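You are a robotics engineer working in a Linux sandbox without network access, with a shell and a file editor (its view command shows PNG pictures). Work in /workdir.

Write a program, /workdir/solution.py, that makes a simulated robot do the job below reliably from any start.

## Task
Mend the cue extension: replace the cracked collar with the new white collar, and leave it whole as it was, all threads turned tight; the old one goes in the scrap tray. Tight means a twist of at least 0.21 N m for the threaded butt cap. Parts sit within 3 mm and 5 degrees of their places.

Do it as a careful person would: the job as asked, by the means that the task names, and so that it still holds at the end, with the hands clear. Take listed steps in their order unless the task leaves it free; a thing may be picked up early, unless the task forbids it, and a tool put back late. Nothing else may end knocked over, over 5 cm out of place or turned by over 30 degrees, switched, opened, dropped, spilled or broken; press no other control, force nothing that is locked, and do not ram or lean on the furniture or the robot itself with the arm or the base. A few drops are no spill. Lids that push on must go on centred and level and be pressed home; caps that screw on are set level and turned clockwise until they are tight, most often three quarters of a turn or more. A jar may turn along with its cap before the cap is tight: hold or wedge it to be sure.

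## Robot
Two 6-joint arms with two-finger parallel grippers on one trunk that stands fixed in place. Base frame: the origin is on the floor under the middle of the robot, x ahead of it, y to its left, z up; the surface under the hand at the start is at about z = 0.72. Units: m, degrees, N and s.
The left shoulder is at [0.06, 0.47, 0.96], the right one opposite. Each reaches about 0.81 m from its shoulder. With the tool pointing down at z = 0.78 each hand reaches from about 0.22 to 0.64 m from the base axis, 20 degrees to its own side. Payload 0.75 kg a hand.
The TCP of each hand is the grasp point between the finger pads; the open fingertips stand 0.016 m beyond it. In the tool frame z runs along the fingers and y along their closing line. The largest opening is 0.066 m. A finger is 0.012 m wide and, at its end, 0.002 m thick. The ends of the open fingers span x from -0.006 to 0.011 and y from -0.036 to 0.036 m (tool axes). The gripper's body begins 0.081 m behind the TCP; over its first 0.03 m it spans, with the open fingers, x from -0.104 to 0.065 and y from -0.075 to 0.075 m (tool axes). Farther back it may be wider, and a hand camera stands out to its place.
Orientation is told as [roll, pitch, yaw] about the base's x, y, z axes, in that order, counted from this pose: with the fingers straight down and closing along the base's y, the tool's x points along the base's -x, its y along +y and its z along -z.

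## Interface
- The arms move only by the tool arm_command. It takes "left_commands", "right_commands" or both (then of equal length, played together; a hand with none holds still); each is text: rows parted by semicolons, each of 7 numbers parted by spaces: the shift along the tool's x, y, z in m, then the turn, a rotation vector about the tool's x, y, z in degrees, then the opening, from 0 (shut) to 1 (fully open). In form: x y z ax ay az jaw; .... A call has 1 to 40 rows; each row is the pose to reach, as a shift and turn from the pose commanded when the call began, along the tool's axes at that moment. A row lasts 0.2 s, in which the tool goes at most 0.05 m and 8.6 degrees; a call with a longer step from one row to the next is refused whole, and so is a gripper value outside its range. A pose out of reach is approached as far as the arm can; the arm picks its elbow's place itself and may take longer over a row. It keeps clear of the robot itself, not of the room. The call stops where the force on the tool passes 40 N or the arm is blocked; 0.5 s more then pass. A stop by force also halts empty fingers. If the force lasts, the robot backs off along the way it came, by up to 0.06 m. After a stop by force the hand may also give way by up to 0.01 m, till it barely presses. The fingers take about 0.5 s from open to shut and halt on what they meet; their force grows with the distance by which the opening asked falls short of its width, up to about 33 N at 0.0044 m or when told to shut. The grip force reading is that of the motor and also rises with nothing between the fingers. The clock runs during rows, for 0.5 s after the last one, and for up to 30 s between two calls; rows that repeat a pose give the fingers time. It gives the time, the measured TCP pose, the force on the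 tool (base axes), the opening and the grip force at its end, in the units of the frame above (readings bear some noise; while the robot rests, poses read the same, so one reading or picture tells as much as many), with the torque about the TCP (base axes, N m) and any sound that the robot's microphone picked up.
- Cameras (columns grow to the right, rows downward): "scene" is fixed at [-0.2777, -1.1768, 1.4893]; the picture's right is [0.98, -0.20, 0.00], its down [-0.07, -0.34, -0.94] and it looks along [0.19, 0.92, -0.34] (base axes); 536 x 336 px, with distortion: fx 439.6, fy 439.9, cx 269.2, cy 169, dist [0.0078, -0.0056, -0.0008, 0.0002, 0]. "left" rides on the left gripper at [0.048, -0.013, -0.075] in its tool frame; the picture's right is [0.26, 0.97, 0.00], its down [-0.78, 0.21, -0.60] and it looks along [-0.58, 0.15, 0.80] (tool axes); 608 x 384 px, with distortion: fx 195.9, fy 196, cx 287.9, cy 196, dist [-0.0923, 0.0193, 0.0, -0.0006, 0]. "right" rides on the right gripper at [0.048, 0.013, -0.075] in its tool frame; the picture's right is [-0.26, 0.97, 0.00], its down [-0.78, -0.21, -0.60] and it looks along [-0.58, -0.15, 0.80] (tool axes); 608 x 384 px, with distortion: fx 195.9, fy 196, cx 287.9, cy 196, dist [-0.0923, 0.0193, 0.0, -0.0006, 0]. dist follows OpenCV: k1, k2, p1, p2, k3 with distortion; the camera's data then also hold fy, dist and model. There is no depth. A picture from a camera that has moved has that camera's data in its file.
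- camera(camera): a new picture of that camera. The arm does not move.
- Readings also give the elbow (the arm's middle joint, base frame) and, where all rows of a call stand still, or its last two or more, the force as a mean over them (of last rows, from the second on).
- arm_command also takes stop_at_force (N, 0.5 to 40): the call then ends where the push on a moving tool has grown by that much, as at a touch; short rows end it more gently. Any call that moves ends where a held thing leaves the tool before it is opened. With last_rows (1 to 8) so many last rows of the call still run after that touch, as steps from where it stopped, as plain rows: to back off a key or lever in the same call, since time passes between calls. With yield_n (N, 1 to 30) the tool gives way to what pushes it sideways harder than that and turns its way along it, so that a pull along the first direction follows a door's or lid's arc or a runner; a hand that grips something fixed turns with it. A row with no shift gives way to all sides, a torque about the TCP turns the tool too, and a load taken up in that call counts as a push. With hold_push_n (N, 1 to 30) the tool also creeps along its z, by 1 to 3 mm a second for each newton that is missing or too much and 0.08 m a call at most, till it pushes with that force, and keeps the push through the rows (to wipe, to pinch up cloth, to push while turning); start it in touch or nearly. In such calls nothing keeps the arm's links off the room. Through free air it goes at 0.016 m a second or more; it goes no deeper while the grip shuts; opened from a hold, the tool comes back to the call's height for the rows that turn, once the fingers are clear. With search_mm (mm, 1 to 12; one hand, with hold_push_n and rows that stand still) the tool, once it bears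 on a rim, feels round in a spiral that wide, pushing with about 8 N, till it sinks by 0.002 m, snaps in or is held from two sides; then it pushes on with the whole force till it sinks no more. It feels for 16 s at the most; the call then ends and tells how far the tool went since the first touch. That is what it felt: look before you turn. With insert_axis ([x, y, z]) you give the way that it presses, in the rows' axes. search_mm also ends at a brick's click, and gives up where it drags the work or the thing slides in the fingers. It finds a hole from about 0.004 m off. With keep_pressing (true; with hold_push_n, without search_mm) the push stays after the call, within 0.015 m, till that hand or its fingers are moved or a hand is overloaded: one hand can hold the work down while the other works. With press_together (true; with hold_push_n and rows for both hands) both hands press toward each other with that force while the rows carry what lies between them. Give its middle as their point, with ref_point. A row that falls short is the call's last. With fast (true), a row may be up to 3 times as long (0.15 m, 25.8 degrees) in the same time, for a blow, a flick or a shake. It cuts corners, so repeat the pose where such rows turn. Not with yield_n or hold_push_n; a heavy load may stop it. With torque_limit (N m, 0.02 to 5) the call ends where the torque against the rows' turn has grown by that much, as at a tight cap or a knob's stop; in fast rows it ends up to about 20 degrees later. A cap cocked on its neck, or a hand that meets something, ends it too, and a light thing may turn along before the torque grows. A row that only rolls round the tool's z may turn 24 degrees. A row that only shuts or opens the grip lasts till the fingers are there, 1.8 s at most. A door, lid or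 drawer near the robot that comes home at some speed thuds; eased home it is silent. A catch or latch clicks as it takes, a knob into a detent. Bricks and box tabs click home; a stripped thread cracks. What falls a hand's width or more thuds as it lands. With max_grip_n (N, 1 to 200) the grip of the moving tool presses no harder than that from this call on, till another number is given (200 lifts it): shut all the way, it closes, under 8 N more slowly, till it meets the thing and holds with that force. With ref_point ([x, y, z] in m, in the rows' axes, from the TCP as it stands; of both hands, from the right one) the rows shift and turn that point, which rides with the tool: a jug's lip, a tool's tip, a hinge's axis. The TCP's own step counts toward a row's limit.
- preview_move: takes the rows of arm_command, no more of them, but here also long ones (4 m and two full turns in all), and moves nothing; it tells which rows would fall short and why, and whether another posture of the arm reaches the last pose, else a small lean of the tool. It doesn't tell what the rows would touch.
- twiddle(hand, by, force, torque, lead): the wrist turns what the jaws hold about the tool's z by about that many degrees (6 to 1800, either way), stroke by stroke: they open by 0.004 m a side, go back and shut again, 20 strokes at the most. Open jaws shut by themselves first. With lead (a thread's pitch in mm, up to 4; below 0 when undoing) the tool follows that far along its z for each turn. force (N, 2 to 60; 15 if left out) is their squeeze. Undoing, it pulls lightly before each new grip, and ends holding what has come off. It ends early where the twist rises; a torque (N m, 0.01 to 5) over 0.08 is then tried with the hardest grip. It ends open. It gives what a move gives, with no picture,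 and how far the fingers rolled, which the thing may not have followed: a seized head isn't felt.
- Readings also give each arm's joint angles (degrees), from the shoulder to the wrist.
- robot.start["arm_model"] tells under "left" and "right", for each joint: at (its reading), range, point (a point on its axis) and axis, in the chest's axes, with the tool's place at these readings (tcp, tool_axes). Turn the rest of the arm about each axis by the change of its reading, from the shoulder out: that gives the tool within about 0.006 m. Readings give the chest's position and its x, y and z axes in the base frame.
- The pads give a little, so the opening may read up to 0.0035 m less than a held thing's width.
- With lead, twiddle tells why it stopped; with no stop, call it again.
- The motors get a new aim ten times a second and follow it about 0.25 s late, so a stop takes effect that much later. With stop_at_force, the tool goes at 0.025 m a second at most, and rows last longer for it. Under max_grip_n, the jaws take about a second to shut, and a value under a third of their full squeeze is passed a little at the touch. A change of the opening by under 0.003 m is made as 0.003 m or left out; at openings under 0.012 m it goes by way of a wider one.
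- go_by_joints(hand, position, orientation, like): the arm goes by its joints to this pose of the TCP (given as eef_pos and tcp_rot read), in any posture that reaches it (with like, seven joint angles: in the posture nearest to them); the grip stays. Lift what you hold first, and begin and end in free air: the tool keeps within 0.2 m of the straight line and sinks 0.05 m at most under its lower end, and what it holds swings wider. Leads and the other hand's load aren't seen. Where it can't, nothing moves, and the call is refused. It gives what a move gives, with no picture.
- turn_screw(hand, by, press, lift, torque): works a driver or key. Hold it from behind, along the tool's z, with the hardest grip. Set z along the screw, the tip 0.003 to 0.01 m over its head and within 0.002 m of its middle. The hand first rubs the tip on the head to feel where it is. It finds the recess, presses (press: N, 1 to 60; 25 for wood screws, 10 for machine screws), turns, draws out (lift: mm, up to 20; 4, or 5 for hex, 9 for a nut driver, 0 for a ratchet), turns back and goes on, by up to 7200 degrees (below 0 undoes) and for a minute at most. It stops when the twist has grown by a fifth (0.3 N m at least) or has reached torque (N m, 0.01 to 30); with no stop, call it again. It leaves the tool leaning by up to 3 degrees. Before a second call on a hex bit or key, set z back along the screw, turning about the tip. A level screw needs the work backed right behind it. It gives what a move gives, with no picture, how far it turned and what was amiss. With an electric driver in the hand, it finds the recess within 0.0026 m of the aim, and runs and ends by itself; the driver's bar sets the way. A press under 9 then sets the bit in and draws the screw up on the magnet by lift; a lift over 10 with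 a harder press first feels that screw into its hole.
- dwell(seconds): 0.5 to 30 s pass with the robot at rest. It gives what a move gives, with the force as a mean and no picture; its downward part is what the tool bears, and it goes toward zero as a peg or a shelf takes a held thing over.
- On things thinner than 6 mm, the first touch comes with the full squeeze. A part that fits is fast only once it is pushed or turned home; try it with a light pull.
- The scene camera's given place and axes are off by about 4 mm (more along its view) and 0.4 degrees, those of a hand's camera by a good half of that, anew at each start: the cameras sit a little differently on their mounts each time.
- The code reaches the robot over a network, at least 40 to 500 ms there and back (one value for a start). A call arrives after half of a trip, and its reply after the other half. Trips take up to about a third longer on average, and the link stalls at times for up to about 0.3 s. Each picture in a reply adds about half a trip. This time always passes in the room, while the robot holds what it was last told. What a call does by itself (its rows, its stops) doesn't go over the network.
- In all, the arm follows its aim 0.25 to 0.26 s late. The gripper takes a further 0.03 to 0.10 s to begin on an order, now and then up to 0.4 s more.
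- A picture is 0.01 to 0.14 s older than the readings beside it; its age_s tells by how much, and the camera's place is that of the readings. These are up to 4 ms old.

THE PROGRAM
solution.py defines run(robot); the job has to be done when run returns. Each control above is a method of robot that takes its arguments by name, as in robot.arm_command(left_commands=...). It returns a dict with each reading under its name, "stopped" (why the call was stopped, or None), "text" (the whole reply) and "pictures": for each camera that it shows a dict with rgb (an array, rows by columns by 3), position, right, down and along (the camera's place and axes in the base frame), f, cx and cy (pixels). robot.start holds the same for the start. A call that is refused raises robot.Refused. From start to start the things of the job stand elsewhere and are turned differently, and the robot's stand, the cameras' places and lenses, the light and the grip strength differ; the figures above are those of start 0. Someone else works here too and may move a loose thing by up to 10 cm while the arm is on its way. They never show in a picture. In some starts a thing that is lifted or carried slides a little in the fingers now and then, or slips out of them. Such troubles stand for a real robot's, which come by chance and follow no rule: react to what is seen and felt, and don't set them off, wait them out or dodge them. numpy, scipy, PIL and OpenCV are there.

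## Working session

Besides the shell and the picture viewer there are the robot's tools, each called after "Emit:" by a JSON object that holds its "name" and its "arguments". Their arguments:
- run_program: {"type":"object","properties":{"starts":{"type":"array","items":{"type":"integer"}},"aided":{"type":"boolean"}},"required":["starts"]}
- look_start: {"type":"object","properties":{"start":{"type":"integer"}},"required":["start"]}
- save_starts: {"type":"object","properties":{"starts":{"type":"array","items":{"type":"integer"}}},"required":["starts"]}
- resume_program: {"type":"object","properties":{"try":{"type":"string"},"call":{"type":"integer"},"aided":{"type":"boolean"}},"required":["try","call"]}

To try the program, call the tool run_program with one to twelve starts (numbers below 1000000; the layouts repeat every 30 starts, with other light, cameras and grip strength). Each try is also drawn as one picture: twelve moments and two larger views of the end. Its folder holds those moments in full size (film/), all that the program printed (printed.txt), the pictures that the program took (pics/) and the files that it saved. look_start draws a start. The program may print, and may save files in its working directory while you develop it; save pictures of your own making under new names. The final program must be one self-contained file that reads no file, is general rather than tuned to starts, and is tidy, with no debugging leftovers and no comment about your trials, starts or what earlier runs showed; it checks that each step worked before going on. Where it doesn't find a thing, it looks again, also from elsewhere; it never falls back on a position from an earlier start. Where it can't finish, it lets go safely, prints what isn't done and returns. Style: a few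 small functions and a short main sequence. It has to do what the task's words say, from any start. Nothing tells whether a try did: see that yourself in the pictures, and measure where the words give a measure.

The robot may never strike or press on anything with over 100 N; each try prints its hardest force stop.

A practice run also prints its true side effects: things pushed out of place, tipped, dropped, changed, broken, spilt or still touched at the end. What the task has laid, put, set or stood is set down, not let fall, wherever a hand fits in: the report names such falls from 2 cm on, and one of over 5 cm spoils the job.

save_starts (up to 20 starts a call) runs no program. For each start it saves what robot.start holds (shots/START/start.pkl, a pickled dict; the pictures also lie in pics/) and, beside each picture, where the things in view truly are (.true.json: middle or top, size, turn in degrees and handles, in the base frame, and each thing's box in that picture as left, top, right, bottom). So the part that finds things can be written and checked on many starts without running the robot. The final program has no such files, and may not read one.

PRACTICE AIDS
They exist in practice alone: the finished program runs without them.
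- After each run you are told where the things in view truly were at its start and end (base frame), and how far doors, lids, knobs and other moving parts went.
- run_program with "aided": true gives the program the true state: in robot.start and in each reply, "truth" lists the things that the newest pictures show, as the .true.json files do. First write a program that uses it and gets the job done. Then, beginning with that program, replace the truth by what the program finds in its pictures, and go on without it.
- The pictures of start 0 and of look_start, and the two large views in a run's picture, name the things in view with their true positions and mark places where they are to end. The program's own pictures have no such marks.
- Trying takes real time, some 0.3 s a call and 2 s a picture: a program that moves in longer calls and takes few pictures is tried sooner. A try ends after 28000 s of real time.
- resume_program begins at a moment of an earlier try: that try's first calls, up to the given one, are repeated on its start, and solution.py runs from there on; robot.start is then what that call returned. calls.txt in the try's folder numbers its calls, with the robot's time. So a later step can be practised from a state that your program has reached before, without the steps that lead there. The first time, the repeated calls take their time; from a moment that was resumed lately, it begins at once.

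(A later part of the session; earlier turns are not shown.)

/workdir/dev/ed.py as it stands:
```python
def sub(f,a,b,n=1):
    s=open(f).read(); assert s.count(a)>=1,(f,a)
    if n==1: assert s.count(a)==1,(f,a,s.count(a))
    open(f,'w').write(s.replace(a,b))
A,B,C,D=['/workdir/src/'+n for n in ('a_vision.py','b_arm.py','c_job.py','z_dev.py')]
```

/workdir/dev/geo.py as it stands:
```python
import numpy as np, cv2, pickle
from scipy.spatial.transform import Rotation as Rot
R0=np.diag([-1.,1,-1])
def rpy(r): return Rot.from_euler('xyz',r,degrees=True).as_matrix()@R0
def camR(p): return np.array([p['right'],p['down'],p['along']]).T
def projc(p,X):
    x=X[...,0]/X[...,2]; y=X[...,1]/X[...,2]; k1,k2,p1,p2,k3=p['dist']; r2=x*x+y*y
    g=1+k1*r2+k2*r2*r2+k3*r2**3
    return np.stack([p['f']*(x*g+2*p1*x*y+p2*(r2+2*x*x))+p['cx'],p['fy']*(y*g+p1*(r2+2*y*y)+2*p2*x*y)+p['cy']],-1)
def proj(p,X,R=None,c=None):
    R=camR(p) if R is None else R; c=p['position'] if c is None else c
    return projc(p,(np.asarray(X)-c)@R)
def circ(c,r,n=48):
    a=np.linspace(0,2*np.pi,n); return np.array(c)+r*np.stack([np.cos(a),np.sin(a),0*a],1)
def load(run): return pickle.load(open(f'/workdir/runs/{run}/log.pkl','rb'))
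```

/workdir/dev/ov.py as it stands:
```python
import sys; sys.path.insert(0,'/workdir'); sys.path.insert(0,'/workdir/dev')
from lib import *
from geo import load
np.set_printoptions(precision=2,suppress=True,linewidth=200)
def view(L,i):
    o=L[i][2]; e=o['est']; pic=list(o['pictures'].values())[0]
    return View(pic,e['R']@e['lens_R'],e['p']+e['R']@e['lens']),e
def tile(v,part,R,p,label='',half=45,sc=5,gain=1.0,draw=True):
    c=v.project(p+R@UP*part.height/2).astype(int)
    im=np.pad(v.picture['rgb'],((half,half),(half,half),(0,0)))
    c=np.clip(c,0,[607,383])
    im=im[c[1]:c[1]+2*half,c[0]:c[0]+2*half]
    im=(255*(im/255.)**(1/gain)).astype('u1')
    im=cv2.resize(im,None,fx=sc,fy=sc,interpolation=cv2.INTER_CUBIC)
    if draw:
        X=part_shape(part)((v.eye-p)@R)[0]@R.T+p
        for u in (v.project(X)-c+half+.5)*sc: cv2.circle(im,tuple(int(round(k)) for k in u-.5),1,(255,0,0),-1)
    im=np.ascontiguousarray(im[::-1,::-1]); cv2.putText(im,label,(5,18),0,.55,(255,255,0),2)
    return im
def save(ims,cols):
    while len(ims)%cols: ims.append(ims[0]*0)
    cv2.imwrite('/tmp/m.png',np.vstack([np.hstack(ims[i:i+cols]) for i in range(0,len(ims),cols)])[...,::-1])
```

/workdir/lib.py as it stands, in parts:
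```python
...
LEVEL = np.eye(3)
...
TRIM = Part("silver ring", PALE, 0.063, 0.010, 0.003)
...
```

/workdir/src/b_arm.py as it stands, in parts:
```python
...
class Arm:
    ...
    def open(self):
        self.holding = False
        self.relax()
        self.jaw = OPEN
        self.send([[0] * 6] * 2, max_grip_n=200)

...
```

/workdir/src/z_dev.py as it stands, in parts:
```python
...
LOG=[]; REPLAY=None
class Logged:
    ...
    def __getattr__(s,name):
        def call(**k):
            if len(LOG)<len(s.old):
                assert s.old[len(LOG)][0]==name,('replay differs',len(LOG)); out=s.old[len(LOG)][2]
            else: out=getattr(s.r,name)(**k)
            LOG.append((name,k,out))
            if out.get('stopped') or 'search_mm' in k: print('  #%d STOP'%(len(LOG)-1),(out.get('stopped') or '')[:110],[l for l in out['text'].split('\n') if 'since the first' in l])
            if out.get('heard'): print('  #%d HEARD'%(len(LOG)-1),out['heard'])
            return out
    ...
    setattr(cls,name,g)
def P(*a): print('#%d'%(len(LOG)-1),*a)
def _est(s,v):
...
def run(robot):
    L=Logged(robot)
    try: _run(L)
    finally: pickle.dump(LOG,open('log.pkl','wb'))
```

Emit:
{"name": "run_program", "arguments": {"starts": [30,45,53,59], "aided": true}}

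```text
start 30: the program ran to its end; ended at 879 s after 626 calls; force stops 0; side effects: none; picture: runs/013_start30/film.png
truly, at the start (base frame, m): white collar middle [0.306, 0.049, 0.729], turned 108.0 degrees; silver trim ring middle [0.415, -0.04, 0.788], turned -90.0 degrees; red wooden sleeve middle [0.415, -0.04, 0.807], turned -90.0 degrees; brass balance weight middle [0.415, -0.04, 0.828], turned -90.0 degrees; blue inlay ring middle [0.415, -0.04, 0.84], turned -90.0 degrees; threaded butt cap middle [0.415, -0.04, 0.855], turned -90.0 degrees; push-on bumper middle [0.415, -0.04, 0.876], turned -90.0 degrees; cracked collar middle [0.415, -0.04, 0.774], turned -90.0 degrees; scrap tray top [0.455, -0.2, 0.724], turned -90.0 degrees; cue extension leaflet middle [0.619, -0.035, 0.853], turned -91.0 degrees; red tape gun middle [0.364, 0.365, 0.749], turned 0.0 degrees; orange scrap tray middle [0.455, -0.2, 0.732], turned -90.0 degrees
truly, at the end (base frame, m): white collar middle [0.415, -0.04, 0.774], turned 81.0 degrees; silver trim ring middle [0.415, -0.041, 0.788], turned -95.0 degrees; red wooden sleeve middle [0.415, -0.04, 0.807], turned -96.0 degrees; brass balance weight middle [0.415, -0.04, 0.828], turned -94.0 degrees; blue inlay ring middle [0.415, -0.04, 0.84], turned -92.0 degrees; threaded butt cap middle [0.415, -0.04, 0.855], turned -136.0 degrees; push-on bumper middle [0.415, -0.04, 0.876], turned -86.0 degrees; cracked collar middle [0.461, -0.197, 0.733], turned -177.0 degrees; scrap tray top [0.455, -0.2, 0.724], turned -90.0 degrees; red tape gun middle [0.364, 0.365, 0.749], turned 0.0 degrees; orange scrap tray middle [0.455, -0.2, 0.732], turned -90.0 degrees; brown carton back bottom flap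 middle [0.316, 0.59, 0.731], turned to 0.0 degrees (shut 90.0, open 0.0); brown carton back wall middle [0.405, 0.59, 0.731], turned to 178.0 degrees (shut 90.0, open 0.0)
truly, parts that move: brown carton right bottom flap turns from 90 (shut) to 0 (open) degrees: -0 at the start, -0 to -0 on the way, -0 at the end; brown carton back bottom flap turns from 90 (shut) to 0 (open) degrees: 0 at the start, 0 to 0 on the way, 0 at the end; brown carton right wall turns from 90 (shut) to 0 (open) degrees: 2 at the start, 2 to 2 on the way, 2 at the end; brown carton back wall turns from 90 (shut) to 0 (open) degrees: 178 at the start, 178 to 178 on the way, 178 at the end
le x4 [-0.56  0.13  0.72]
#550   shut 0.03
#550  grasped [ 0.49  0.   20.72] q [  49.   48.   52.    3.   81. -160.]
#551   press z 146.4 [0.13 0.14 1.91] F 7.7
#553   roll -160 q6 -159.5 T 0.05 False
#557  measure [404.48 -38.89 123.76] 0.95 0.77  TRUE [415. -40. 125.] t0
#565   settle x8 [ 1.11 -0.31  1.32]
#566   shut 0.0304
#566  grasped [-0.86 -0.   21.32] q [  49.   47.   52.    2.   81. -159.]
#567   press z 145.5 [ 0.07 -0.03  1.89] F 6.6
  #569 STOP stopped in row 15 (right hand): the torque grew by the amount asked; the commanded pose is now the measured on []
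#569   roll -160 q6 -50.1 T -0.16 True
#570   roll -51 q6 -50.0 T -0.09 False
#571   roll -51 q6 -50.0 T 0.07 False
#572   roll -51 q6 -50.0 T 0.20 False
#573   roll -51 q6 -50.0 T 0.39 False
#574   roll -51 q6 -50.1 T 0.56 False
#576  measure [404.43 -39.66 123.37] 0.91 0.84  TRUE [415. -40. 125.] t0
#576 PUT_ON butt cap
#579  spot [405.11 -39.29 122.  ] 0.97 0.84  TRUE [415. -40. 125.] t0
#579 PUT_ON bumper
#581  spot [ 317.75 -130.2    -0.  ] 1.00 1.00  TRUE [ 328. -129.    0.] t0
#584  measure [ 317.62 -130.55    1.66] 1.00 1.00  TRUE [ 328. -129.    0.] t0
#586  measure [ 317.21 -130.66    1.2 ] 1.00 1.00  TRUE [ 328. -129.    0.] t0
#589   settle x3 [ 0.75 -0.22 -0.5 ]
#590   shut 0.0258
#590  grasped [ 4.43  0.   18.43] q [ 51.  34. 109.   2.  28.  -2.]
#592  hold [ 4.59 -0.08 21.01] lean 10.0 0.80 at [ 319.8  -129.13   30.21]  TRUE [ 329. -128.   31.] t0
#592 slide_on right lean 10.0
#595  hold [ 4.79 -0.06 20.61] lean 10.0 0.82 at [404.54 -39.28 172.38]  TRUE [415. -40. 174.] t1
#596   settle x1 [0.1  0.13 0.4 ]
#597  hold [ 5.18  0.13 19.82] lean 10.0 0.85 at [404.15 -39.32 164.9 ]  TRUE [415. -40. 165.] t0
#598   settle x1 [0.15 0.19 1.69]
#599   press z 173.4 [1.   0.75 4.97] F 9.4
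#600   press z 169.2 [0.47 0.34 2.76] F 7.8
#602 PUT_ON bumper
#605  spot [405.11 -38.59 145.  ] 1.00 1.00  TRUE [415. -40. 149.] t0
#605 press_home right lean 10.0
#608   shut 0.0
#614   settle x6 [-0.29  0.14  0.78]
#616   bear [405.9  -36.62 186.38] [10.8, 13.2, 2.2]
#616   press z 186.4 [-0.89 -0.28  0.38] F 2.2
#617   bear [405.81 -36.02 182.36] [5.7, 5.4, 9.9]
#617   press z 182.4 [-0.99  0.32  0.36] F 9.9
#618   bear [405.83 -36.06 182.18] [0.7, 1.8, 14.6]
#619   bear [405.42 -36.83 182.29] [11.7, 13.5, 13.4]
  #620 HEARD snap
#620   bear [405.63 -36.46 181.01] [2.5, 2.6, 22.3]
#623 PUT_ON bumper
#625  spot [405.11 -38.59 144.  ] 1.00 0.97  TRUE [415. -40. 147.] t0
The cue extension is mended.

start 45: the program ran to its end; ended at 1135 s after 716 calls; force stops 0; side effects: none; picture: runs/013_start45/film.png
truly, at the start (base frame, m): white collar middle [0.323, 0.131, 0.729], turned -164.0 degrees; silver trim ring middle [0.415, -0.04, 0.788], turned -90.0 degrees; red wooden sleeve middle [0.415, -0.04, 0.807], turned -90.0 degrees; brass balance weight middle [0.415, -0.04, 0.828], turned -90.0 degrees; blue inlay ring middle [0.415, -0.04, 0.84], turned -90.0 degrees; threaded butt cap middle [0.415, -0.04, 0.855], turned -90.0 degrees; push-on bumper middle [0.415, -0.04, 0.876], turned -90.0 degrees; cracked collar middle [0.415, -0.04, 0.774], turned -90.0 degrees; scrap tray top [0.455, -0.2, 0.724], turned -90.0 degrees; red tape gun middle [0.364, 0.365, 0.749], turned 0.0 degrees; orange scrap tray middle [0.455, -0.2, 0.732], turned -90.0 degrees; cue extension leaflet middle [0.674, 0.018, 0.853], turned -97.0 degrees
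truly, at the end (base frame, m): white collar middle [0.415, -0.04, 0.774], turned -169.0 degrees; silver trim ring middle [0.415, -0.041, 0.788], turned -92.0 degrees; red wooden sleeve middle [0.415, -0.04, 0.807], turned -92.0 degrees; brass balance weight middle [0.415, -0.04, 0.828], turned -97.0 degrees; blue inlay ring middle [0.415, -0.04, 0.84], turned -91.0 degrees; threaded butt cap middle [0.415, -0.04, 0.855], turned -170.0 degrees; push-on bumper middle [0.415, -0.04, 0.876], turned -88.0 degrees; cracked collar middle [0.461, -0.195, 0.733], turned -124.0 degrees; scrap tray top [0.455, -0.2, 0.724], turned -90.0 degrees; red tape gun middle [0.364, 0.365, 0.749], turned 0.0 degrees; orange scrap tray middle [0.455, -0.2, 0.732], turned -90.0 degrees; brown carton back bottom flap middle [0.316, 0.59, 0.731], turned to 0.0 degrees (shut 90.0, open 0.0); brown carton back wall middle [0.405, 0.59, 0.731], turned to 178.0 degrees (shut 90.0, open 0.0)
truly, parts that move: brown carton right bottom flap turns from 90 (shut) to 0 (open) degrees: -0 at the start, -0 to -0 on the way, -0 at the end; brown carton back bottom flap turns from 90 (shut) to 0 (open) degrees: 0 at the start, 0 to 0 on the way, 0 at the end; brown carton right wall turns from 90 (shut) to 0 (open) degrees: 2 at the start, 2 to 2 on the way, 2 at the end; brown carton back wall turns from 90 (shut) to 0 (open) degrees: 178 at the start, 178 to 178 on the way, 178 at the end
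9.]
#648   press z 144.6 [0.24 0.02 1.91] F 7.9
#650   roll -160 q6 -159.6 T 0.07 False
#654  measure [394.61 -37.63 123.47] 0.88 0.80  TRUE [415. -40. 125.] t0
#657   settle x3 [0.34 0.26 0.61]
#658   shut 0.0301
#658  grasped [-0.47  0.   20.6 ] q [  48.   47.   53.    5.   80. -160.]
#659   press z 142.8 [0.05 0.04 1.99] F 9.4
  #661 STOP stopped in row 15 (right hand): the torque grew by the amount asked; the commanded pose is now the measured on []
#661   roll -160 q6 -49.8 T -0.15 True
#662   roll -51 q6 -49.8 T -0.04 False
#663   roll -51 q6 -49.8 T 0.15 False
#664   roll -51 q6 -49.8 T 0.28 False
#665   roll -51 q6 -49.8 T 0.44 False
#667  measure [395.96 -37.23 122.88] 0.96 0.75  TRUE [415. -40. 125.] t0
#667 PUT_ON butt cap
#670  spot [396.35 -37.45 122.  ] 0.91 0.88  TRUE [415. -40. 125.] t0
#670 PUT_ON bumper
#672  spot [ 294.22 -105.04   -0.  ] 1.00 1.00  TRUE [ 317. -114.    0.] t0
#675  measure [ 294.13 -106.48    0.23] 1.00 1.00  TRUE [ 317. -114.    0.] t0
#677  measure [ 293.98 -106.57    0.19] 1.00 1.00  TRUE [ 317. -114.    0.] t0
#678   settle x1 [-0.29 -0.48 -0.88]
#679   shut 0.026
#679  grasped [ 3.55  0.   18.2 ] q [ 52.  34. 108.   5.  29.   1.]
#681  hold [ 2.02 -0.15 20.12] lean 10.0 0.72 at [ 294.31 -105.1    28.53]  TRUE [ 317. -113.   30.] t0
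#681 slide_on right lean 10.0
#684  hold [ 1.93 -0.18 20.35] lean 10.0 0.72 at [393.24 -36.08 173.37]  TRUE [412. -39. 175.] t0
#687   settle x3 [ 0.35 -0.14  0.74]
#688  hold [ 2.42  0.01 19.37] lean 10.0 0.78 at [395.52 -38.05 165.38]  TRUE [415. -41. 166.] t0
#691   settle x3 [ 0.06 -0.29 -0.95]
#692   press z 170.3 [0.63 0.48 2.81] F 7.1
#693   press z 168.0 [0.49 0.32 2.46] F 3.7
#695 PUT_ON bumper
#698  spot [396.35 -37.45 145.  ] 1.00 0.93  TRUE [415. -40. 149.] t0
#698 press_home right lean 10.0
#701   shut 0.0
#702   settle x1 [ 0.59 -0.41 -0.43]
#704   bear [397.72 -35.14 185.83] [17.7, 18.7, 0.4]
#704   press z 185.8 [-0.53 -0.46 -0.17] F 0.4
#705   bear [397.28 -34.87 182.99] [3.9, 5.0, 4.4]
#705   press z 183.0 [-0.97 -0.18  0.99] F 4.4
#706   bear [397.71 -34.48 182.62] [8.4, 8.2, 11.4]
#706   press z 182.6 [-0.55  0.21  4.62] F 11.4
#707   bear [397.02 -35.3  182.82] [6.4, 8.1, 3.8]
#708   bear [397.01 -35.26 182.46] [7.6, 9.1, 17.1]
#709   bear [396.27 -35.57 182.57] [7.6, 10.0, 10.5]
  #710 HEARD snap
#710   bear [396.5  -35.04 181.58] [11.5, 15.7, 25.3]
#713 PUT_ON bumper
#715  spot [396.35 -37.45 144.  ] 1.00 0.93  TRUE [415. -40. 147.] t0
The cue extension is mended.

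start 53: the program ran to its end; ended at 387 s after 260 calls; force stops 0; side effects: ce worn is still touched; picture: runs/013_start53/film.png
truly, at the start (base frame, m): white collar middle [0.49, 0.213, 0.729], turned 5.0 degrees; silver trim ring middle [0.515, 0.11, 0.788], turned -90.0 degrees; red wooden sleeve middle [0.515, 0.11, 0.807], turned -90.0 degrees; brass balance weight middle [0.515, 0.11, 0.828], turned -90.0 degrees; blue inlay ring middle [0.515, 0.11, 0.84], turned -90.0 degrees; threaded butt cap middle [0.515, 0.11, 0.855], turned -90.0 degrees; push-on bumper middle [0.515, 0.11, 0.876], turned -90.0 degrees; cracked collar middle [0.515, 0.11, 0.774], turned -90.0 degrees; scrap tray top [0.555, -0.05, 0.724], turned -90.0 degrees; orange scrap tray middle [0.555, -0.05, 0.732], turned -90.0 degrees; red tape gun middle [0.464, 0.515, 0.749], turned 0.0 degrees
truly, at the end (base frame, m): red wooden sleeve middle [0.473, 0.28, 0.734], turned -76.0 degrees; cracked collar middle [0.256, 0.304, 1.038], turned -92.0 degrees; scrap tray top [0.555, -0.05, 0.724], turned -90.0 degrees; red tape gun middle [0.464, 0.515, 0.749], turned 0.0 degrees
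truly, parts that move: brown carton right top flap turns from 90 (shut) to 0 (open) degrees: -0 at the start, -0 to -0 on the way, -0 at the end
0309
#195  grasped [ 6.11  0.   30.67] q [39. 50. 57. -3. 66.  0.]
#197  hold [ 6.39  0.07 30.95] lean 10.0 0.91 at [508.82 129.33 171.51]  TRUE [515. 109. 173.] t0
#197 park left lean 10.0
#199  hold [ 6.37  0.12 31.1 ] lean 10.0 0.91 at [472.05 300.03 180.63]  TRUE [472. 279. 181.] t1
#203   press z 35.6 [0.35 0.11 0.84] F 3.2
#204   press z 31.4 [0.35 1.15 0.62] F 3.4
#205   press z 29.4 [0.94 1.2  2.62] F 9.0
#207 TAKE_OFF red sleeve
#210  spot [473.33 300.79  -0.  ] 1.00 0.96  TRUE [473. 280.   0.] t0
#210 TAKE_OFF silver ring
#212  spot [508.72 129.09  60.  ] 0.85 0.84  TRUE [515. 110.  63.] t0
#215  measure [509.37 129.81  62.01] 0.73 0.82  TRUE [515. 110.  63.] t0
#217  measure [509.47 129.71  61.6 ] 0.67 0.70  TRUE [515. 110.  63.] t0
#217   settle x0 [-0.41 -0.11  0.41]
#218   shut 0.0309
#218  grasped [ 4.07  0.   20.33] q [39. 52. 57. -2. 64. -1.]
#220  hold [ 4.83  0.02 19.31] lean 10.0 0.82 at [508.7  129.42 171.74]  TRUE [515. 109. 172.] t0
#220 park left lean 10.0
#222  hold [ 4.64  0.1  19.63] lean 10.0 0.80 at [315.95 168.72 180.53]  TRUE [320. 145. 180.] t1
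#226   press z 22.2 [-0.08 -1.7  -0.92] F 3.2
#227   press z 19.2 [-0.23 -1.27  0.02] F 4.0
#228   press z 18.7 [ 0.5  -1.95  3.54] F 13.8
#230 TAKE_OFF silver ring
#233  spot [316.02 169.1    0.  ] 0.73 0.71  TRUE [321. 144.   0.] t0
#233 SCRAP cracked collar
#235  spot [508.02 129.79  48.  ] 0.79 0.88  TRUE [515. 110.  45.] t0
#236 calibrate right lean 10.0
#238 lens right True [ 49.95  11.81 -71.96]
#239   jump [-12.59  16.78   0.61] [-0.21  0.6   0.12]
#241   jump [0.83 2.36 1.  ] [-0.33 -0.01 -0.17]
#243   vise share 0.43
#245  tray [548. -24.   0.] 0.0
#247   FAR z 180.2 [ -4.15  -1.53 -14.75] F -2.2
#250  spot [508.72 129.79  44.  ] 0.83 0.91  TRUE [515. 110.  45.] t0
#253  measure [508.55 130.23  44.32] 0.76 0.84  TRUE [515. 110.  45.] t0
#255  measure [508.44 130.6   44.37] 0.65 0.79  TRUE [515. 110.  45.] t0
#256   settle x1 [ 0.69  0.14 -0.66]
#257   shut 0.0309
#257  grasped [ 8.21 -0.   22.28] q [39. 45. 76. -2. 39. -1.]
#259  hold [ 7.8  -0.11 23.35] lean 22.0 0.91 at [508.15 129.78 172.69]  TRUE [514. 109. 173.] t0
#259 park left lean 22.0
Stopped: there is no room for the cracked collar. Not done: scrap the cracked collar; put on the white collar; put on the silver ring; put on the red sleeve; put on the brass weight; put on the blue ring; put on the butt cap; put on the bumper.
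#259 park left lean 22.0
While clearing the hands: there is no room for the cracked collar

start 59: the program ran to its end; ended at 845 s after 655 calls; force stops 1, the hardest at 48 N; side effects: none; picture: runs/013_start59/film.png
truly, at the start (base frame, m): white collar middle [0.52, -0.217, 0.729], turned 74.0 degrees; silver trim ring middle [0.477, -0.18, 0.788], turned -135.0 degrees; red wooden sleeve middle [0.477, -0.18, 0.807], turned -135.0 degrees; brass balance weight middle [0.477, -0.18, 0.828], turned -135.0 degrees; blue inlay ring middle [0.477, -0.18, 0.84], turned -135.0 degrees; threaded butt cap middle [0.477, -0.18, 0.855], turned -135.0 degrees; push-on bumper middle [0.477, -0.18, 0.876], turned -135.0 degrees; cracked collar middle [0.477, -0.18, 0.774], turned -135.0 degrees; scrap tray top [0.416, -0.098, 0.724], turned -144.0 degrees; orange scrap tray middle [0.416, -0.098, 0.732], turned -144.0 degrees
truly, at the end (base frame, m): white collar middle [0.478, -0.18, 0.774], turned -36.0 degrees; silver trim ring middle [0.477, -0.181, 0.788], turned -144.0 degrees; red wooden sleeve middle [0.477, -0.181, 0.807], turned -146.0 degrees; brass balance weight middle [0.477, -0.181, 0.828], turned -140.0 degrees; blue inlay ring middle [0.477, -0.181, 0.84], turned -135.0 degrees; threaded butt cap middle [0.477, -0.18, 0.855], turned -148.0 degrees; push-on bumper middle [0.477, -0.18, 0.876], turned -138.0 degrees; scrap tray top [0.416, -0.098, 0.724], turned -144.0 degrees; orange scrap tray middle [0.416, -0.098, 0.732], turned -144.0 degrees
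-27 q6 -26.0 T -0.25 False
#585   roll -27 q6 -26.0 T -0.05 False
#586   roll -27 q6 -26.0 T 0.04 False
#587   roll -27 q6 -26.7 T 0.11 False
#588   roll -28 q6 -27.7 T 0.15 False
#589   roll -29 q6 -28.4 T 0.17 False
#590   roll -29 q6 -29.3 T 0.16 False
#591   roll -30 q6 -30.5 T 0.20 False
#592   roll -32 q6 -31.3 T 0.18 False
#593   roll -32 q6 -31.8 T 0.21 False
#594   roll -33 q6 -32.6 T 0.28 False
#595   roll -34 q6 -33.5 T 0.28 False
#596   roll -35 q6 -34.1 T 0.36 False
#597   roll -35 q6 -34.9 T 0.41 False
#598   roll -36 q6 -35.7 T 0.50 False
#601  measure [ 465.93 -183.51  123.41] 0.92 0.79  TRUE [ 477. -180.  125.] t0
#601 PUT_ON butt cap
#604  spot [ 465.6  -183.65  123.  ] 0.95 0.84  TRUE [ 477. -180.  125.] t0
#604 PUT_ON bumper
#606  spot [ 351.97 -241.3    -0.  ] 1.00 1.00  TRUE [ 363. -235.    0.] t0
#609  measure [ 352.06 -241.9     1.2 ] 1.00 1.00  TRUE [ 363. -235.    0.] t0
#611  measure [ 350.59 -242.73    2.05] 0.95 0.72  TRUE [ 363. -235.    0.] t0
#615   settle x4 [-0.68 -0.4   0.03]
#616   shut 0.026
#616  grasped [ 3.53 -0.   19.13] q [ 36.  28. 121.   3.  23.  -3.]
#618  hold [ 2.13 -0.12 22.19] lean 10.0 0.78 at [ 353.64 -241.17   30.03]  TRUE [ 364. -234.   30.] t0
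#618 slide_on right lean 10.0
#621  hold [ 1.97 -0.16 22.77] lean 10.0 0.72 at [ 466.52 -186.22  172.07]  TRUE [ 477. -183.  174.] t0
#623   settle x2 [-0.23  0.43 -1.  ]
#624  hold [ 2.6  -0.02 21.47] lean 10.0 0.85 at [ 464.5  -183.63  163.92]  TRUE [ 476. -180.  165.] t0
#627   settle x3 [-0.32  0.31 -0.43]
#628   press z 174.8 [1.26 0.89 5.2 ] F 10.8
  #629 STOP stopped in row 3 (right hand): it sank and bears again, or is held from two sides; the commanded pose is now t ['the right tool went since the first touch: [0.0007, 0.0005, -0.0066]']
#630   press z 167.0 [ 0.95  0.37 -0.61] F -2.2
#632 PUT_ON bumper
#635  spot [ 466.3  -182.95  144.  ] 1.00 0.93  TRUE [ 477. -180.  149.] t0
#635 press_home right lean 10.0
#638   shut 0.0
#643   settle x5 [0.01 0.24 0.95]
#645   bear [ 469.32 -181.33  186.83] [0.2, -0.3, 3.1]
#645   press z 186.8 [0.63 0.11 0.83] F 3.1
#646   bear [ 469.43 -180.56  183.65] [-0.4, 0.2, 5.0]
#646   press z 183.6 [0.74 0.88 1.65] F 5.0
#647   bear [ 469.82 -180.43  183.48] [-0.9, 0.0, 12.1]
#648   bear [ 469.52 -180.73  183.56] [9.6, 7.1, 11.4]
  #649 HEARD snap
#649   bear [ 469.3  -180.95  182.14] [5.7, 3.0, 24.0]
#652 PUT_ON bumper
#654  spot [ 466.3  -182.95  144.  ] 1.00 0.93  TRUE [ 477. -180.  147.] t0
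The cue extension is mended.
```

```bash
cd /workdir; python3 - <<'E'
import sys; sys.path.insert(0,'/workdir/dev')
from ed import *
sub(D,"def P(*a): print('#%d'%(len(LOG)-1),*a)","_print=print; TR=[]\ndef P(*a): TR.append(' '.join(map(str,('#%d'%(len(LOG)-1),*a))))\ndef print(*a): P('SAYS',*a); _print(TR[-1][:150])")
sub(D,"print('  #%d STOP'%(len(LOG)-1),","P('  STOP',")
sub(D,"print('  #%d HEARD'%(len(LOG)-1),","P('  HEARD',")
sub(D,"finally: pickle.dump(LOG,open('log.pkl','wb'))","finally: pickle.dump(LOG,open('log.pkl','wb')); open('trace.txt','w').write('\\n'.join(TR)+'\\n')")
E
cat > dev/an.py <<'E'
import sys,re,os,glob
import numpy as np
def nums(s): return np.array(re.findall(r'-?\d+\.?\d*',s),float)
for d in sorted(sum((glob.glob('/workdir/runs/'+a+'*') for a in sys.argv[1:]),[])):
    f=d+'/trace.txt' if os.path.exists(d+'/trace.txt') else d+'/printed.txt'
    print('==',os.path.basename(d)); step=''; seen={}; last=None; searches=0
    for l in open(f):
        l=l.rstrip(); w=l.split(); why=None
        if len(w)<2: continue
        if w[1] in('TAKE_OFF','SCRAP','PUT_ON'):
            step=' '.join(w[1:]); seen[step]=seen.get(step,0)+1; last=None
            if seen[step]>(3 if 'PUT_ON b' in step or 'SCRAP' in step else 2): why=1
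        elif 'since the first' in l or 'STOP None' in l or 'STOP  [' in l: searches+=1; why=np.linalg.norm(nums(l.split('touch:')[-1])[:2])>.002 if 'touch:' in l else 0
        elif 'STOP' in l: why='torque grew' not in l
        elif 'HEARD' in l: why=not('pop' in l or 'snap' in l)
        elif 'SAYS' in l or not l.startswith('#'): why=1
        elif w[1]=='lens': why='False' in l
        elif w[1]=='vise' and 'share' in l: why=float(w[-1])<.42
        elif w[1]=='jump': why=step and np.linalg.norm(nums(l.split('jump')[1])[:3])>4
        elif w[1]=='FAR': why=np.linalg.norm(nums(l.split('[')[1])[:3])>16
        elif w[1]=='spot':
            s=nums(l.split(']')[1].split('TRUE')[0]) if 'None' not in l else None
            why=(s is None and step) or (s is not None and s.sum()<1.4)
        elif w[1]=='measure':
            s=nums(l.split(']')[1].split('TRUE')[0]); z=nums(l.split('[')[1])[2]; why=s[0]<.6 or s[1]<.56 or (z<20 and abs(z)>4.5)
        elif w[1]=='grasped': last=nums(l.split('[')[1])[:3]
        elif w[1]=='hold':
            o=nums(l.split('[')[1])[:3]; sh=nums(l.split(']')[1])[1]
            why=sh<.62 or (last is not None and np.abs(o-last).max()>3.2) or (len(w[-1])>1 and w[-1][0]=='t' and float(w[-1][1:])>2); last=o
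        elif w[1]=='settle': why=np.linalg.norm(nums(l.split('[')[1])[:2])>1.6
        elif w[1]=='press': why=abs(float(w[-1]))>26
        if why: print(' ',step[:16],'|',l[:170])
    print('  searches',searches)
E
python3 dev/an.py 013
```

```text
== 013_start30
  TAKE_OFF silver  | Trying again: the silver ring is not where it was
  TAKE_OFF silver  | #216  measure [403.87 -38.88  61.55] 0.54 0.80  TRUE [415. -40.  63.] t0
  TAKE_OFF silver  | #232 TAKE_OFF silver ring
  PUT_ON bumper | The cue extension is mended.
  searches 0
== 013_start45
   | #7 lens right False [ 48.   12.7 -75.2]
  SCRAP cracked co | #265   jump [-6.06  8.59 -1.23] [ 1.7  -0.77 -4.59]
  SCRAP cracked co | #269   jump [-3.74  4.56 -0.65] [ 0.03  0.04 -0.02]
  SCRAP cracked co | Trying again: the cracked collar is not where it was
  SCRAP cracked co | #286   FAR z 178.8 [  2.38   5.01 -16.19] F -0.5
  SCRAP cracked co | #308 SCRAP cracked collar
  SCRAP cracked co | #332   FAR z 219.5 [ 1.89  1.49 17.42] F -0.3
  SCRAP cracked co | #342 SCRAP cracked collar
  PUT_ON white col | #404 PUT_ON white collar
  PUT_ON bumper | The cue extension is mended.
  searches 0
== 013_start53
   | #6 lens left False [ 48.  -12.7 -75.2]
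  TAKE_OFF butt ca | #115  hold [-1.21  0.4  23.07] lean 0.0 0.77 at [510.92 128.07 179.23]  TRUE [515. 109. 179.] t3
  SCRAP cracked co | #239   jump [-12.59  16.78   0.61] [-0.21  0.6   0.12]
  SCRAP cracked co | Stopped: there is no room for the cracked collar. Not done: scrap the cracked collar; put on the white collar; put on the silver ring; put on the red sleeve; put on the b
  SCRAP cracked co | While clearing the hands: there is no room for the cracked collar
  searches 0
== 013_start59
  TAKE_OFF red sle | #183  hold [ 5.62 -0.31 31.53] lean 10.0 0.82 at [ 284.43 -249.48  181.4 ]  TRUE [ 293. -242.  183.] t3
  TAKE_OFF silver  | #199  measure [ 466.08 -183.79   60.51] 0.40 0.71  TRUE [ 478. -181.   63.] t0
  TAKE_OFF silver  | #201  measure [ 464.84 -184.44   62.87] 0.55 0.75  TRUE [ 478. -181.   63.] t0
  PUT_ON white col | #295   FAR z 31.5 [ -6.62  -5.3  -28.65] F -4.9
  PUT_ON white col | #296  hold [ 8.44  0.24 29.54] lean 22.0 0.88 at [ 503.18 -226.23    0.96]  TRUE [ 514. -223.    1.] t5
  PUT_ON white col | #328 PUT_ON white collar
  PUT_ON silver ri | Trying again: the silver ring is not where it was
  PUT_ON silver ri | #342  measure [ 366.44 -369.34   -5.26] 0.70 0.57  TRUE [ 371. -366.    0.] t0
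  PUT_ON silver ri | #344  measure [ 367.42 -368.68   -4.66] 0.88 0.50  TRUE [ 371. -366.    0.] t0
  PUT_ON silver ri |   #345 STOP stopped in row 2 (right hand): the force on the tool passed its limit at 48 N (the readings are from after the []
  PUT_ON silver ri | Trying again: stopped in row 2 (right hand): the force on the tool passed its limit at 48 N (the readings are from after the stop); the commanded pose is now the measured
  PUT_ON silver ri | #345 PUT_ON silver ring
  PUT_ON silver ri | #351  measure [ 366.41 -369.92   -4.63] 0.48 0.61  TRUE [ 371. -366.    0.] t0
  PUT_ON silver ri | #383 PUT_ON silver ring
  PUT_ON silver ri | #386  spot [ 464.9  -185.05   60.  ] 0.71 0.59  TRUE [ 477. -181.   63.] t0
  PUT_ON bumper | The cue extension is mended.
  searches 1
```

```bash
cd /workdir; sed -n '/#28[0-9] PUT_ON white/,/#390/p' runs/013_start59/printed.txt | cut -c1-150 | head -75; echo; sed -n '/#25[0-9] SCRAP/,/#345/p' runs/013_start45/printed.txt | cut -c1-150 | head -60; grep -n "#20[0-9]\|#21[0-9]" runs/013_start30/printed.txt
```

```text
#256 SCRAP cracked collar
#259  spot [354.09  88.38  -0.  ] 1.00 0.82  TRUE [367.  86.   0.] t0
#261  tray [ 428. -200.    0.] -6.0
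#262 calibrate left lean 22.0
#263   FAR z 239.9 [ -2.42   0.03 -10.09] F -1.5
#264 lens left True [ 48.65 -13.04 -76.96]
#265   jump [-6.06  8.59 -1.23] [ 1.7  -0.77 -4.59]
#267   jump [ 1.14 -3.03  0.27] [-0.08 -0.19 -0.09]
#269   jump [-3.74  4.56 -0.65] [ 0.03  0.04 -0.02]
#272  spot [355.76  94.33  -0.  ] 1.00 0.88  TRUE [367.  86.   0.] t0
Trying again: the cracked collar is not where it was
#276 SCRAP cracked collar
#279  spot [431.43  97.63  -0.  ] 0.99 0.93  TRUE [444.  96.   0.] t0
#281  spot [434.09  99.3   -0.  ] 0.96 0.75  TRUE [444.  96.   0.] t0
#283   FAR z 186.2 [-4.24 -1.24 -8.81] F 0.2
#284  tray [ 428. -200.    0.] -6.0
#286   FAR z 178.8 [  2.38   5.01 -16.19] F -0.5
#289  spot [434.56  98.74  -0.  ] 0.99 0.71  TRUE [444.  96.   0.] t0
#292  measure [435.23  99.61  -0.74] 0.97 0.82  TRUE [444.  96.   0.] t0
#294  measure [435.15  99.68  -0.83] 0.95 0.75  TRUE [444.  96.   0.] t0
#294   settle x0 [-0.25 -0.34  1.11]
#295   shut 0.0306
#295  grasped [ 5.49  0.   24.95] q [44. 47. 81.  2. 42.  0.]
#297  hold [ 5.28 -0.01 23.35] lean 10.0 0.82 at [433.84 100.05  24.48]  TRUE [443.  96.  25.] t0
#297 park left lean 10.0
#300  hold [ 5.21  0.02 23.52] lean 10.0 0.84 at [350.96  84.04 178.74]  TRUE [361.  76. 179.] t0
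#304   press z 26.3 [-0.05  0.83 -0.74] F 3.3
#305   press z 23.6 [0.5  0.31 0.56] F 5.9
#306   press z 23.6 [ 2.76 -3.56  4.51] F 12.0
#308 SCRAP cracked collar
#311  spot [354.02  80.59  -0.  ] 0.96 0.91  TRUE [365.  72.   0.] t0
#313   FAR z 184.9 [ -5.72  -6.27 -10.08] F -0.8
#314  tray [ 428. -200.    0.] -6.0
#317  measure [351.82  74.59  -0.93] 0.89 0.73  TRUE [365.  72.   0.] t0
#319  measure [351.96  74.81  -0.9 ] 0.94 0.77  TRUE [365.  72.   0.] t0
#327   settle x8 [-0.39  1.01  2.61]
#328   shut 0.0308
#328  grasped [ 6.35 -0.   26.31] q [59. 66. 40.  5. 64.  0.]
#330  hold [ 7.3  -0.04 26.24] lean 10.0 0.77 at [351.78  73.12  25.26]  TRUE [365.  70.  26.] t0
#330 lay_in_tray right lean 10.0
#331   FAR z 187.9 [ -1.2   -3.44 -14.2 ] F -6.1
#332   FAR z 219.5 [ 1.89  1.49 17.42] F -0.3
#333  tray [ 428. -200.    0.] -6.0
#334  hold [ 7.39  0.03 25.79] lean 10.0 0.77 at [ 428.5  -198.68  192.79]  TRUE [ 456. -198.  192.] t2
#338   press z 34.0 [ 0.97 -0.33  0.33] F 4.9
#339   press z 31.6 [2.05 0.45 1.92] F 7.0
#340   press z 31.6 [2.86 1.3  5.94] F 13.9
#342 SCRAP cracked collar
#345  spot [ 431.98 -196.66   -0.  ] 1.00 0.66  TRUE [ 461. -195.    4.] t0
113:#200   press z 31.8 [2.53 1.25 4.83] F 22.4
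114:#202 TAKE_OFF red sleeve
115:#205  spot [ 282.77 -226.79   -0.  ] 1.00 0.96  TRUE [ 289. -225.    0.] t0
116:#205 TAKE_OFF silver ring
117:#207  spot [403.01 -39.99  67.  ] 0.80 0.77  TRUE [415. -40.  63.] t0
119:#210 TAKE_OFF silver ring
120:#213  spot [403.71 -39.29  64.  ] 0.74 0.75  TRUE [415. -40.  63.] t0
121:#216  measure [403.87 -38.88  61.55] 0.54 0.80  TRUE [415. -40.  63.] t0
122:#218  measure [403.9  -39.32  61.75] 0.70 0.62  TRUE [415. -40.  63.] t0
123:#219   settle x1 [ 0.03 -0.3  -0.75]
```

```bash
cd /workdir; awk '/PUT_ON white/{f=1} f' runs/013_start59/printed.txt | cut -c1-150 | head -62
```

```text
#278 PUT_ON white collar
#280  spot [ 509.89 -219.45   -0.  ] 1.00 0.70  TRUE [ 520. -217.    0.] t0
#283  measure [ 509.93 -219.25    0.04] 1.00 0.89  TRUE [ 520. -217.    0.] t0
#285  measure [ 510.08 -219.32   -0.39] 0.99 0.89  TRUE [ 520. -217.    0.] t0
#293   settle x8 [ 1.33 -0.15  3.21]
#294   shut 0.0306
#294  grasped [ 8.12  0.   29.54] q [  19.   57.   61.   24.   73. -123.]
#295   FAR z 31.5 [ -6.62  -5.3  -28.65] F -4.9
#296  hold [ 8.44  0.24 29.54] lean 22.0 0.88 at [ 503.18 -226.23    0.96]  TRUE [ 514. -223.    1.] t5
#296 park right lean 22.0
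#299  hold [ 8.26  0.09 30.3 ] lean 22.0 0.77 at [ 268.29 -139.91  178.8 ]  TRUE [ 281. -131.  180.] t1
#303   press z 33.5 [-1.26  0.74 -0.7 ] F 3.2
#304   press z 30.9 [-0.98  0.28  0.73] F 6.9
#305   press z 30.9 [-0.47  2.24  4.76] F 13.1
#307 PUT_ON white collar
#310  spot [ 281.28 -104.14   -0.  ] 1.00 0.68  TRUE [294. -95.   0.] t0
#313  measure [ 279.95 -104.34   -0.12] 0.79 0.77  TRUE [294. -95.   0.] t0
#315  measure [ 280.32 -103.83   -1.09] 0.74 0.71  TRUE [294. -95.   0.] t0
#315   settle x0 [-0.46  0.16  0.77]
#316   shut 0.0297
#316  grasped [ 5.75 -0.   27.61] q [ 56.  34. 107.   2.  31.  -2.]
#318  hold [ 6.19 -0.2  27.1 ] lean 10.0 0.84 at [ 279.99 -103.65   29.59]  TRUE [294. -95.  30.] t0
#318 slide_on right lean 10.0
#321  hold [ 5.61 -0.26 28.04] lean 10.0 0.84 at [ 468.06 -180.97  174.5 ]  TRUE [ 479. -178.  175.] t0
#322   settle x1 [-0.07  0.22 -1.44]
#323  hold [ 4.94 -0.38 28.96] lean 10.0 0.66 at [ 466.21 -183.16  161.54]  TRUE [ 477. -180.  163.] t0
#324   settle x1 [ 0.07 -0.15  0.82]
#325   press z 176.9 [ 0.22  0.28 -0.46] F 3.6
#326   press z 84.6 [ 0.62 -0.14 -0.46] F 3.4
#328 PUT_ON white collar
#331  spot [ 465.6  -185.05   47.  ] 0.85 0.89  TRUE [ 478. -181.   45.] t0
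#331 PUT_ON silver ring
#333  spot [ 364.74 -370.5     0.  ] 0.91 0.71  TRUE [ 371. -366.    0.] t0
Trying again: the silver ring is not where it was
#336 PUT_ON silver ring
#339  spot [ 363.58 -370.21    0.  ] 0.91 0.70  TRUE [ 371. -366.    0.] t0
#342  measure [ 366.44 -369.34   -5.26] 0.70 0.57  TRUE [ 371. -366.    0.] t0
#344  measure [ 367.42 -368.68   -4.66] 0.88 0.50  TRUE [ 371. -366.    0.] t0
  #345 STOP stopped in row 2 (right hand): the force on the tool passed its limit at 48 N (the readings are from after the []
Trying again: stopped in row 2 (right hand): the force on the tool passed its limit at 48 N (the readings are from after the stop); the commanded pose
#345 PUT_ON silver ring
#348  spot [ 362.26 -370.88    0.  ] 0.95 0.82  TRUE [ 371. -366.    0.] t0
#351  measure [ 366.41 -369.92   -4.63] 0.48 0.61  TRUE [ 371. -366.    0.] t0
#353  measure [ 362.99 -372.46    0.86] 0.89 0.88  TRUE [ 371. -366.    0.] t0
#361   settle x8 [-0.03  1.05 -1.28]
#362   shut 0.0299
#362  grasped [ 4.87 -0.   17.56] q [ 14.  24. 131.  22.  19. -54.]
#364  hold [ 5.13 -0.   17.37] lean 10.0 0.77 at [ 363.52 -371.82   32.23]  TRUE [ 372. -365.   31.] t0
#364 slide_on right lean 10.0
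#367  hold [ 5.01  0.07 17.54] lean 10.0 0.86 at [ 465.88 -182.    168.4 ]  TRUE [ 478. -178.  169.] t1
#375   settle x8 [-0.33 -0.23  0.04]
#376  hold [ 4.98  0.02 17.61] lean 10.0 0.89 at [ 465.13 -184.04  164.06]  TRUE [ 477. -180.  165.] t0
#379   settle x3 [ 0.15 -0.03 -0.3 ]
#380   press z 167.5 [0.57 0.77 1.33] F 2.0
#381   press z 84.9 [0.92 0.43 3.05] F 4.5
#383 PUT_ON silver ring
#386  spot [ 464.9  -185.05   60.  ] 0.71 0.59  TRUE [ 477. -181.   63.] t0
#386 PUT_ON red sleeve
#388  spot [ 278.6  -252.01   -0.  ] 1.00 0.95  TRUE [ 289. -243.    0.] t0
#391  measure [ 278.53 -252.21   -0.58] 1.00 0.80  TRUE [ 289. -243.    0.] t0
#393  measure [ 278.37 -252.2     0.02] 0.97 0.84  TRUE [ 289. -243.    0.] t0
#393   settle x0 [-0.5  -0.55 -1.1 ]
```

```bash
cd /workdir; python3 - <<'E'
import sys; sys.path.insert(0,'/workdir/dev')
from ov import *
ims=[]
for run,items in [('013_start59',[(199,TRIM,[466.08,-183.79,60.51]),(201,TRIM,[464.84,-184.44,62.87]),(342,TRIM,[366.44,-369.34,-5.26]),(344,TRIM,[367.42,-368.68,-4.66]),(351,TRIM,[366.41,-369.92,-4.63])]),('013_start30',[(210,TRIM,[404.4,-39.6,62]),(216,TRIM,[403.87,-38.88,61.55]),(218,TRIM,[403.9,-39.32,61.75])])]:
  L=load(run)
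  for i,part,p in items:
    v,e=view(L,i); ims.append(tile(v,part,LEVEL,np.array(p)/1e3,str(i)))
save(ims,4)
E
```

```text
(no output)
```

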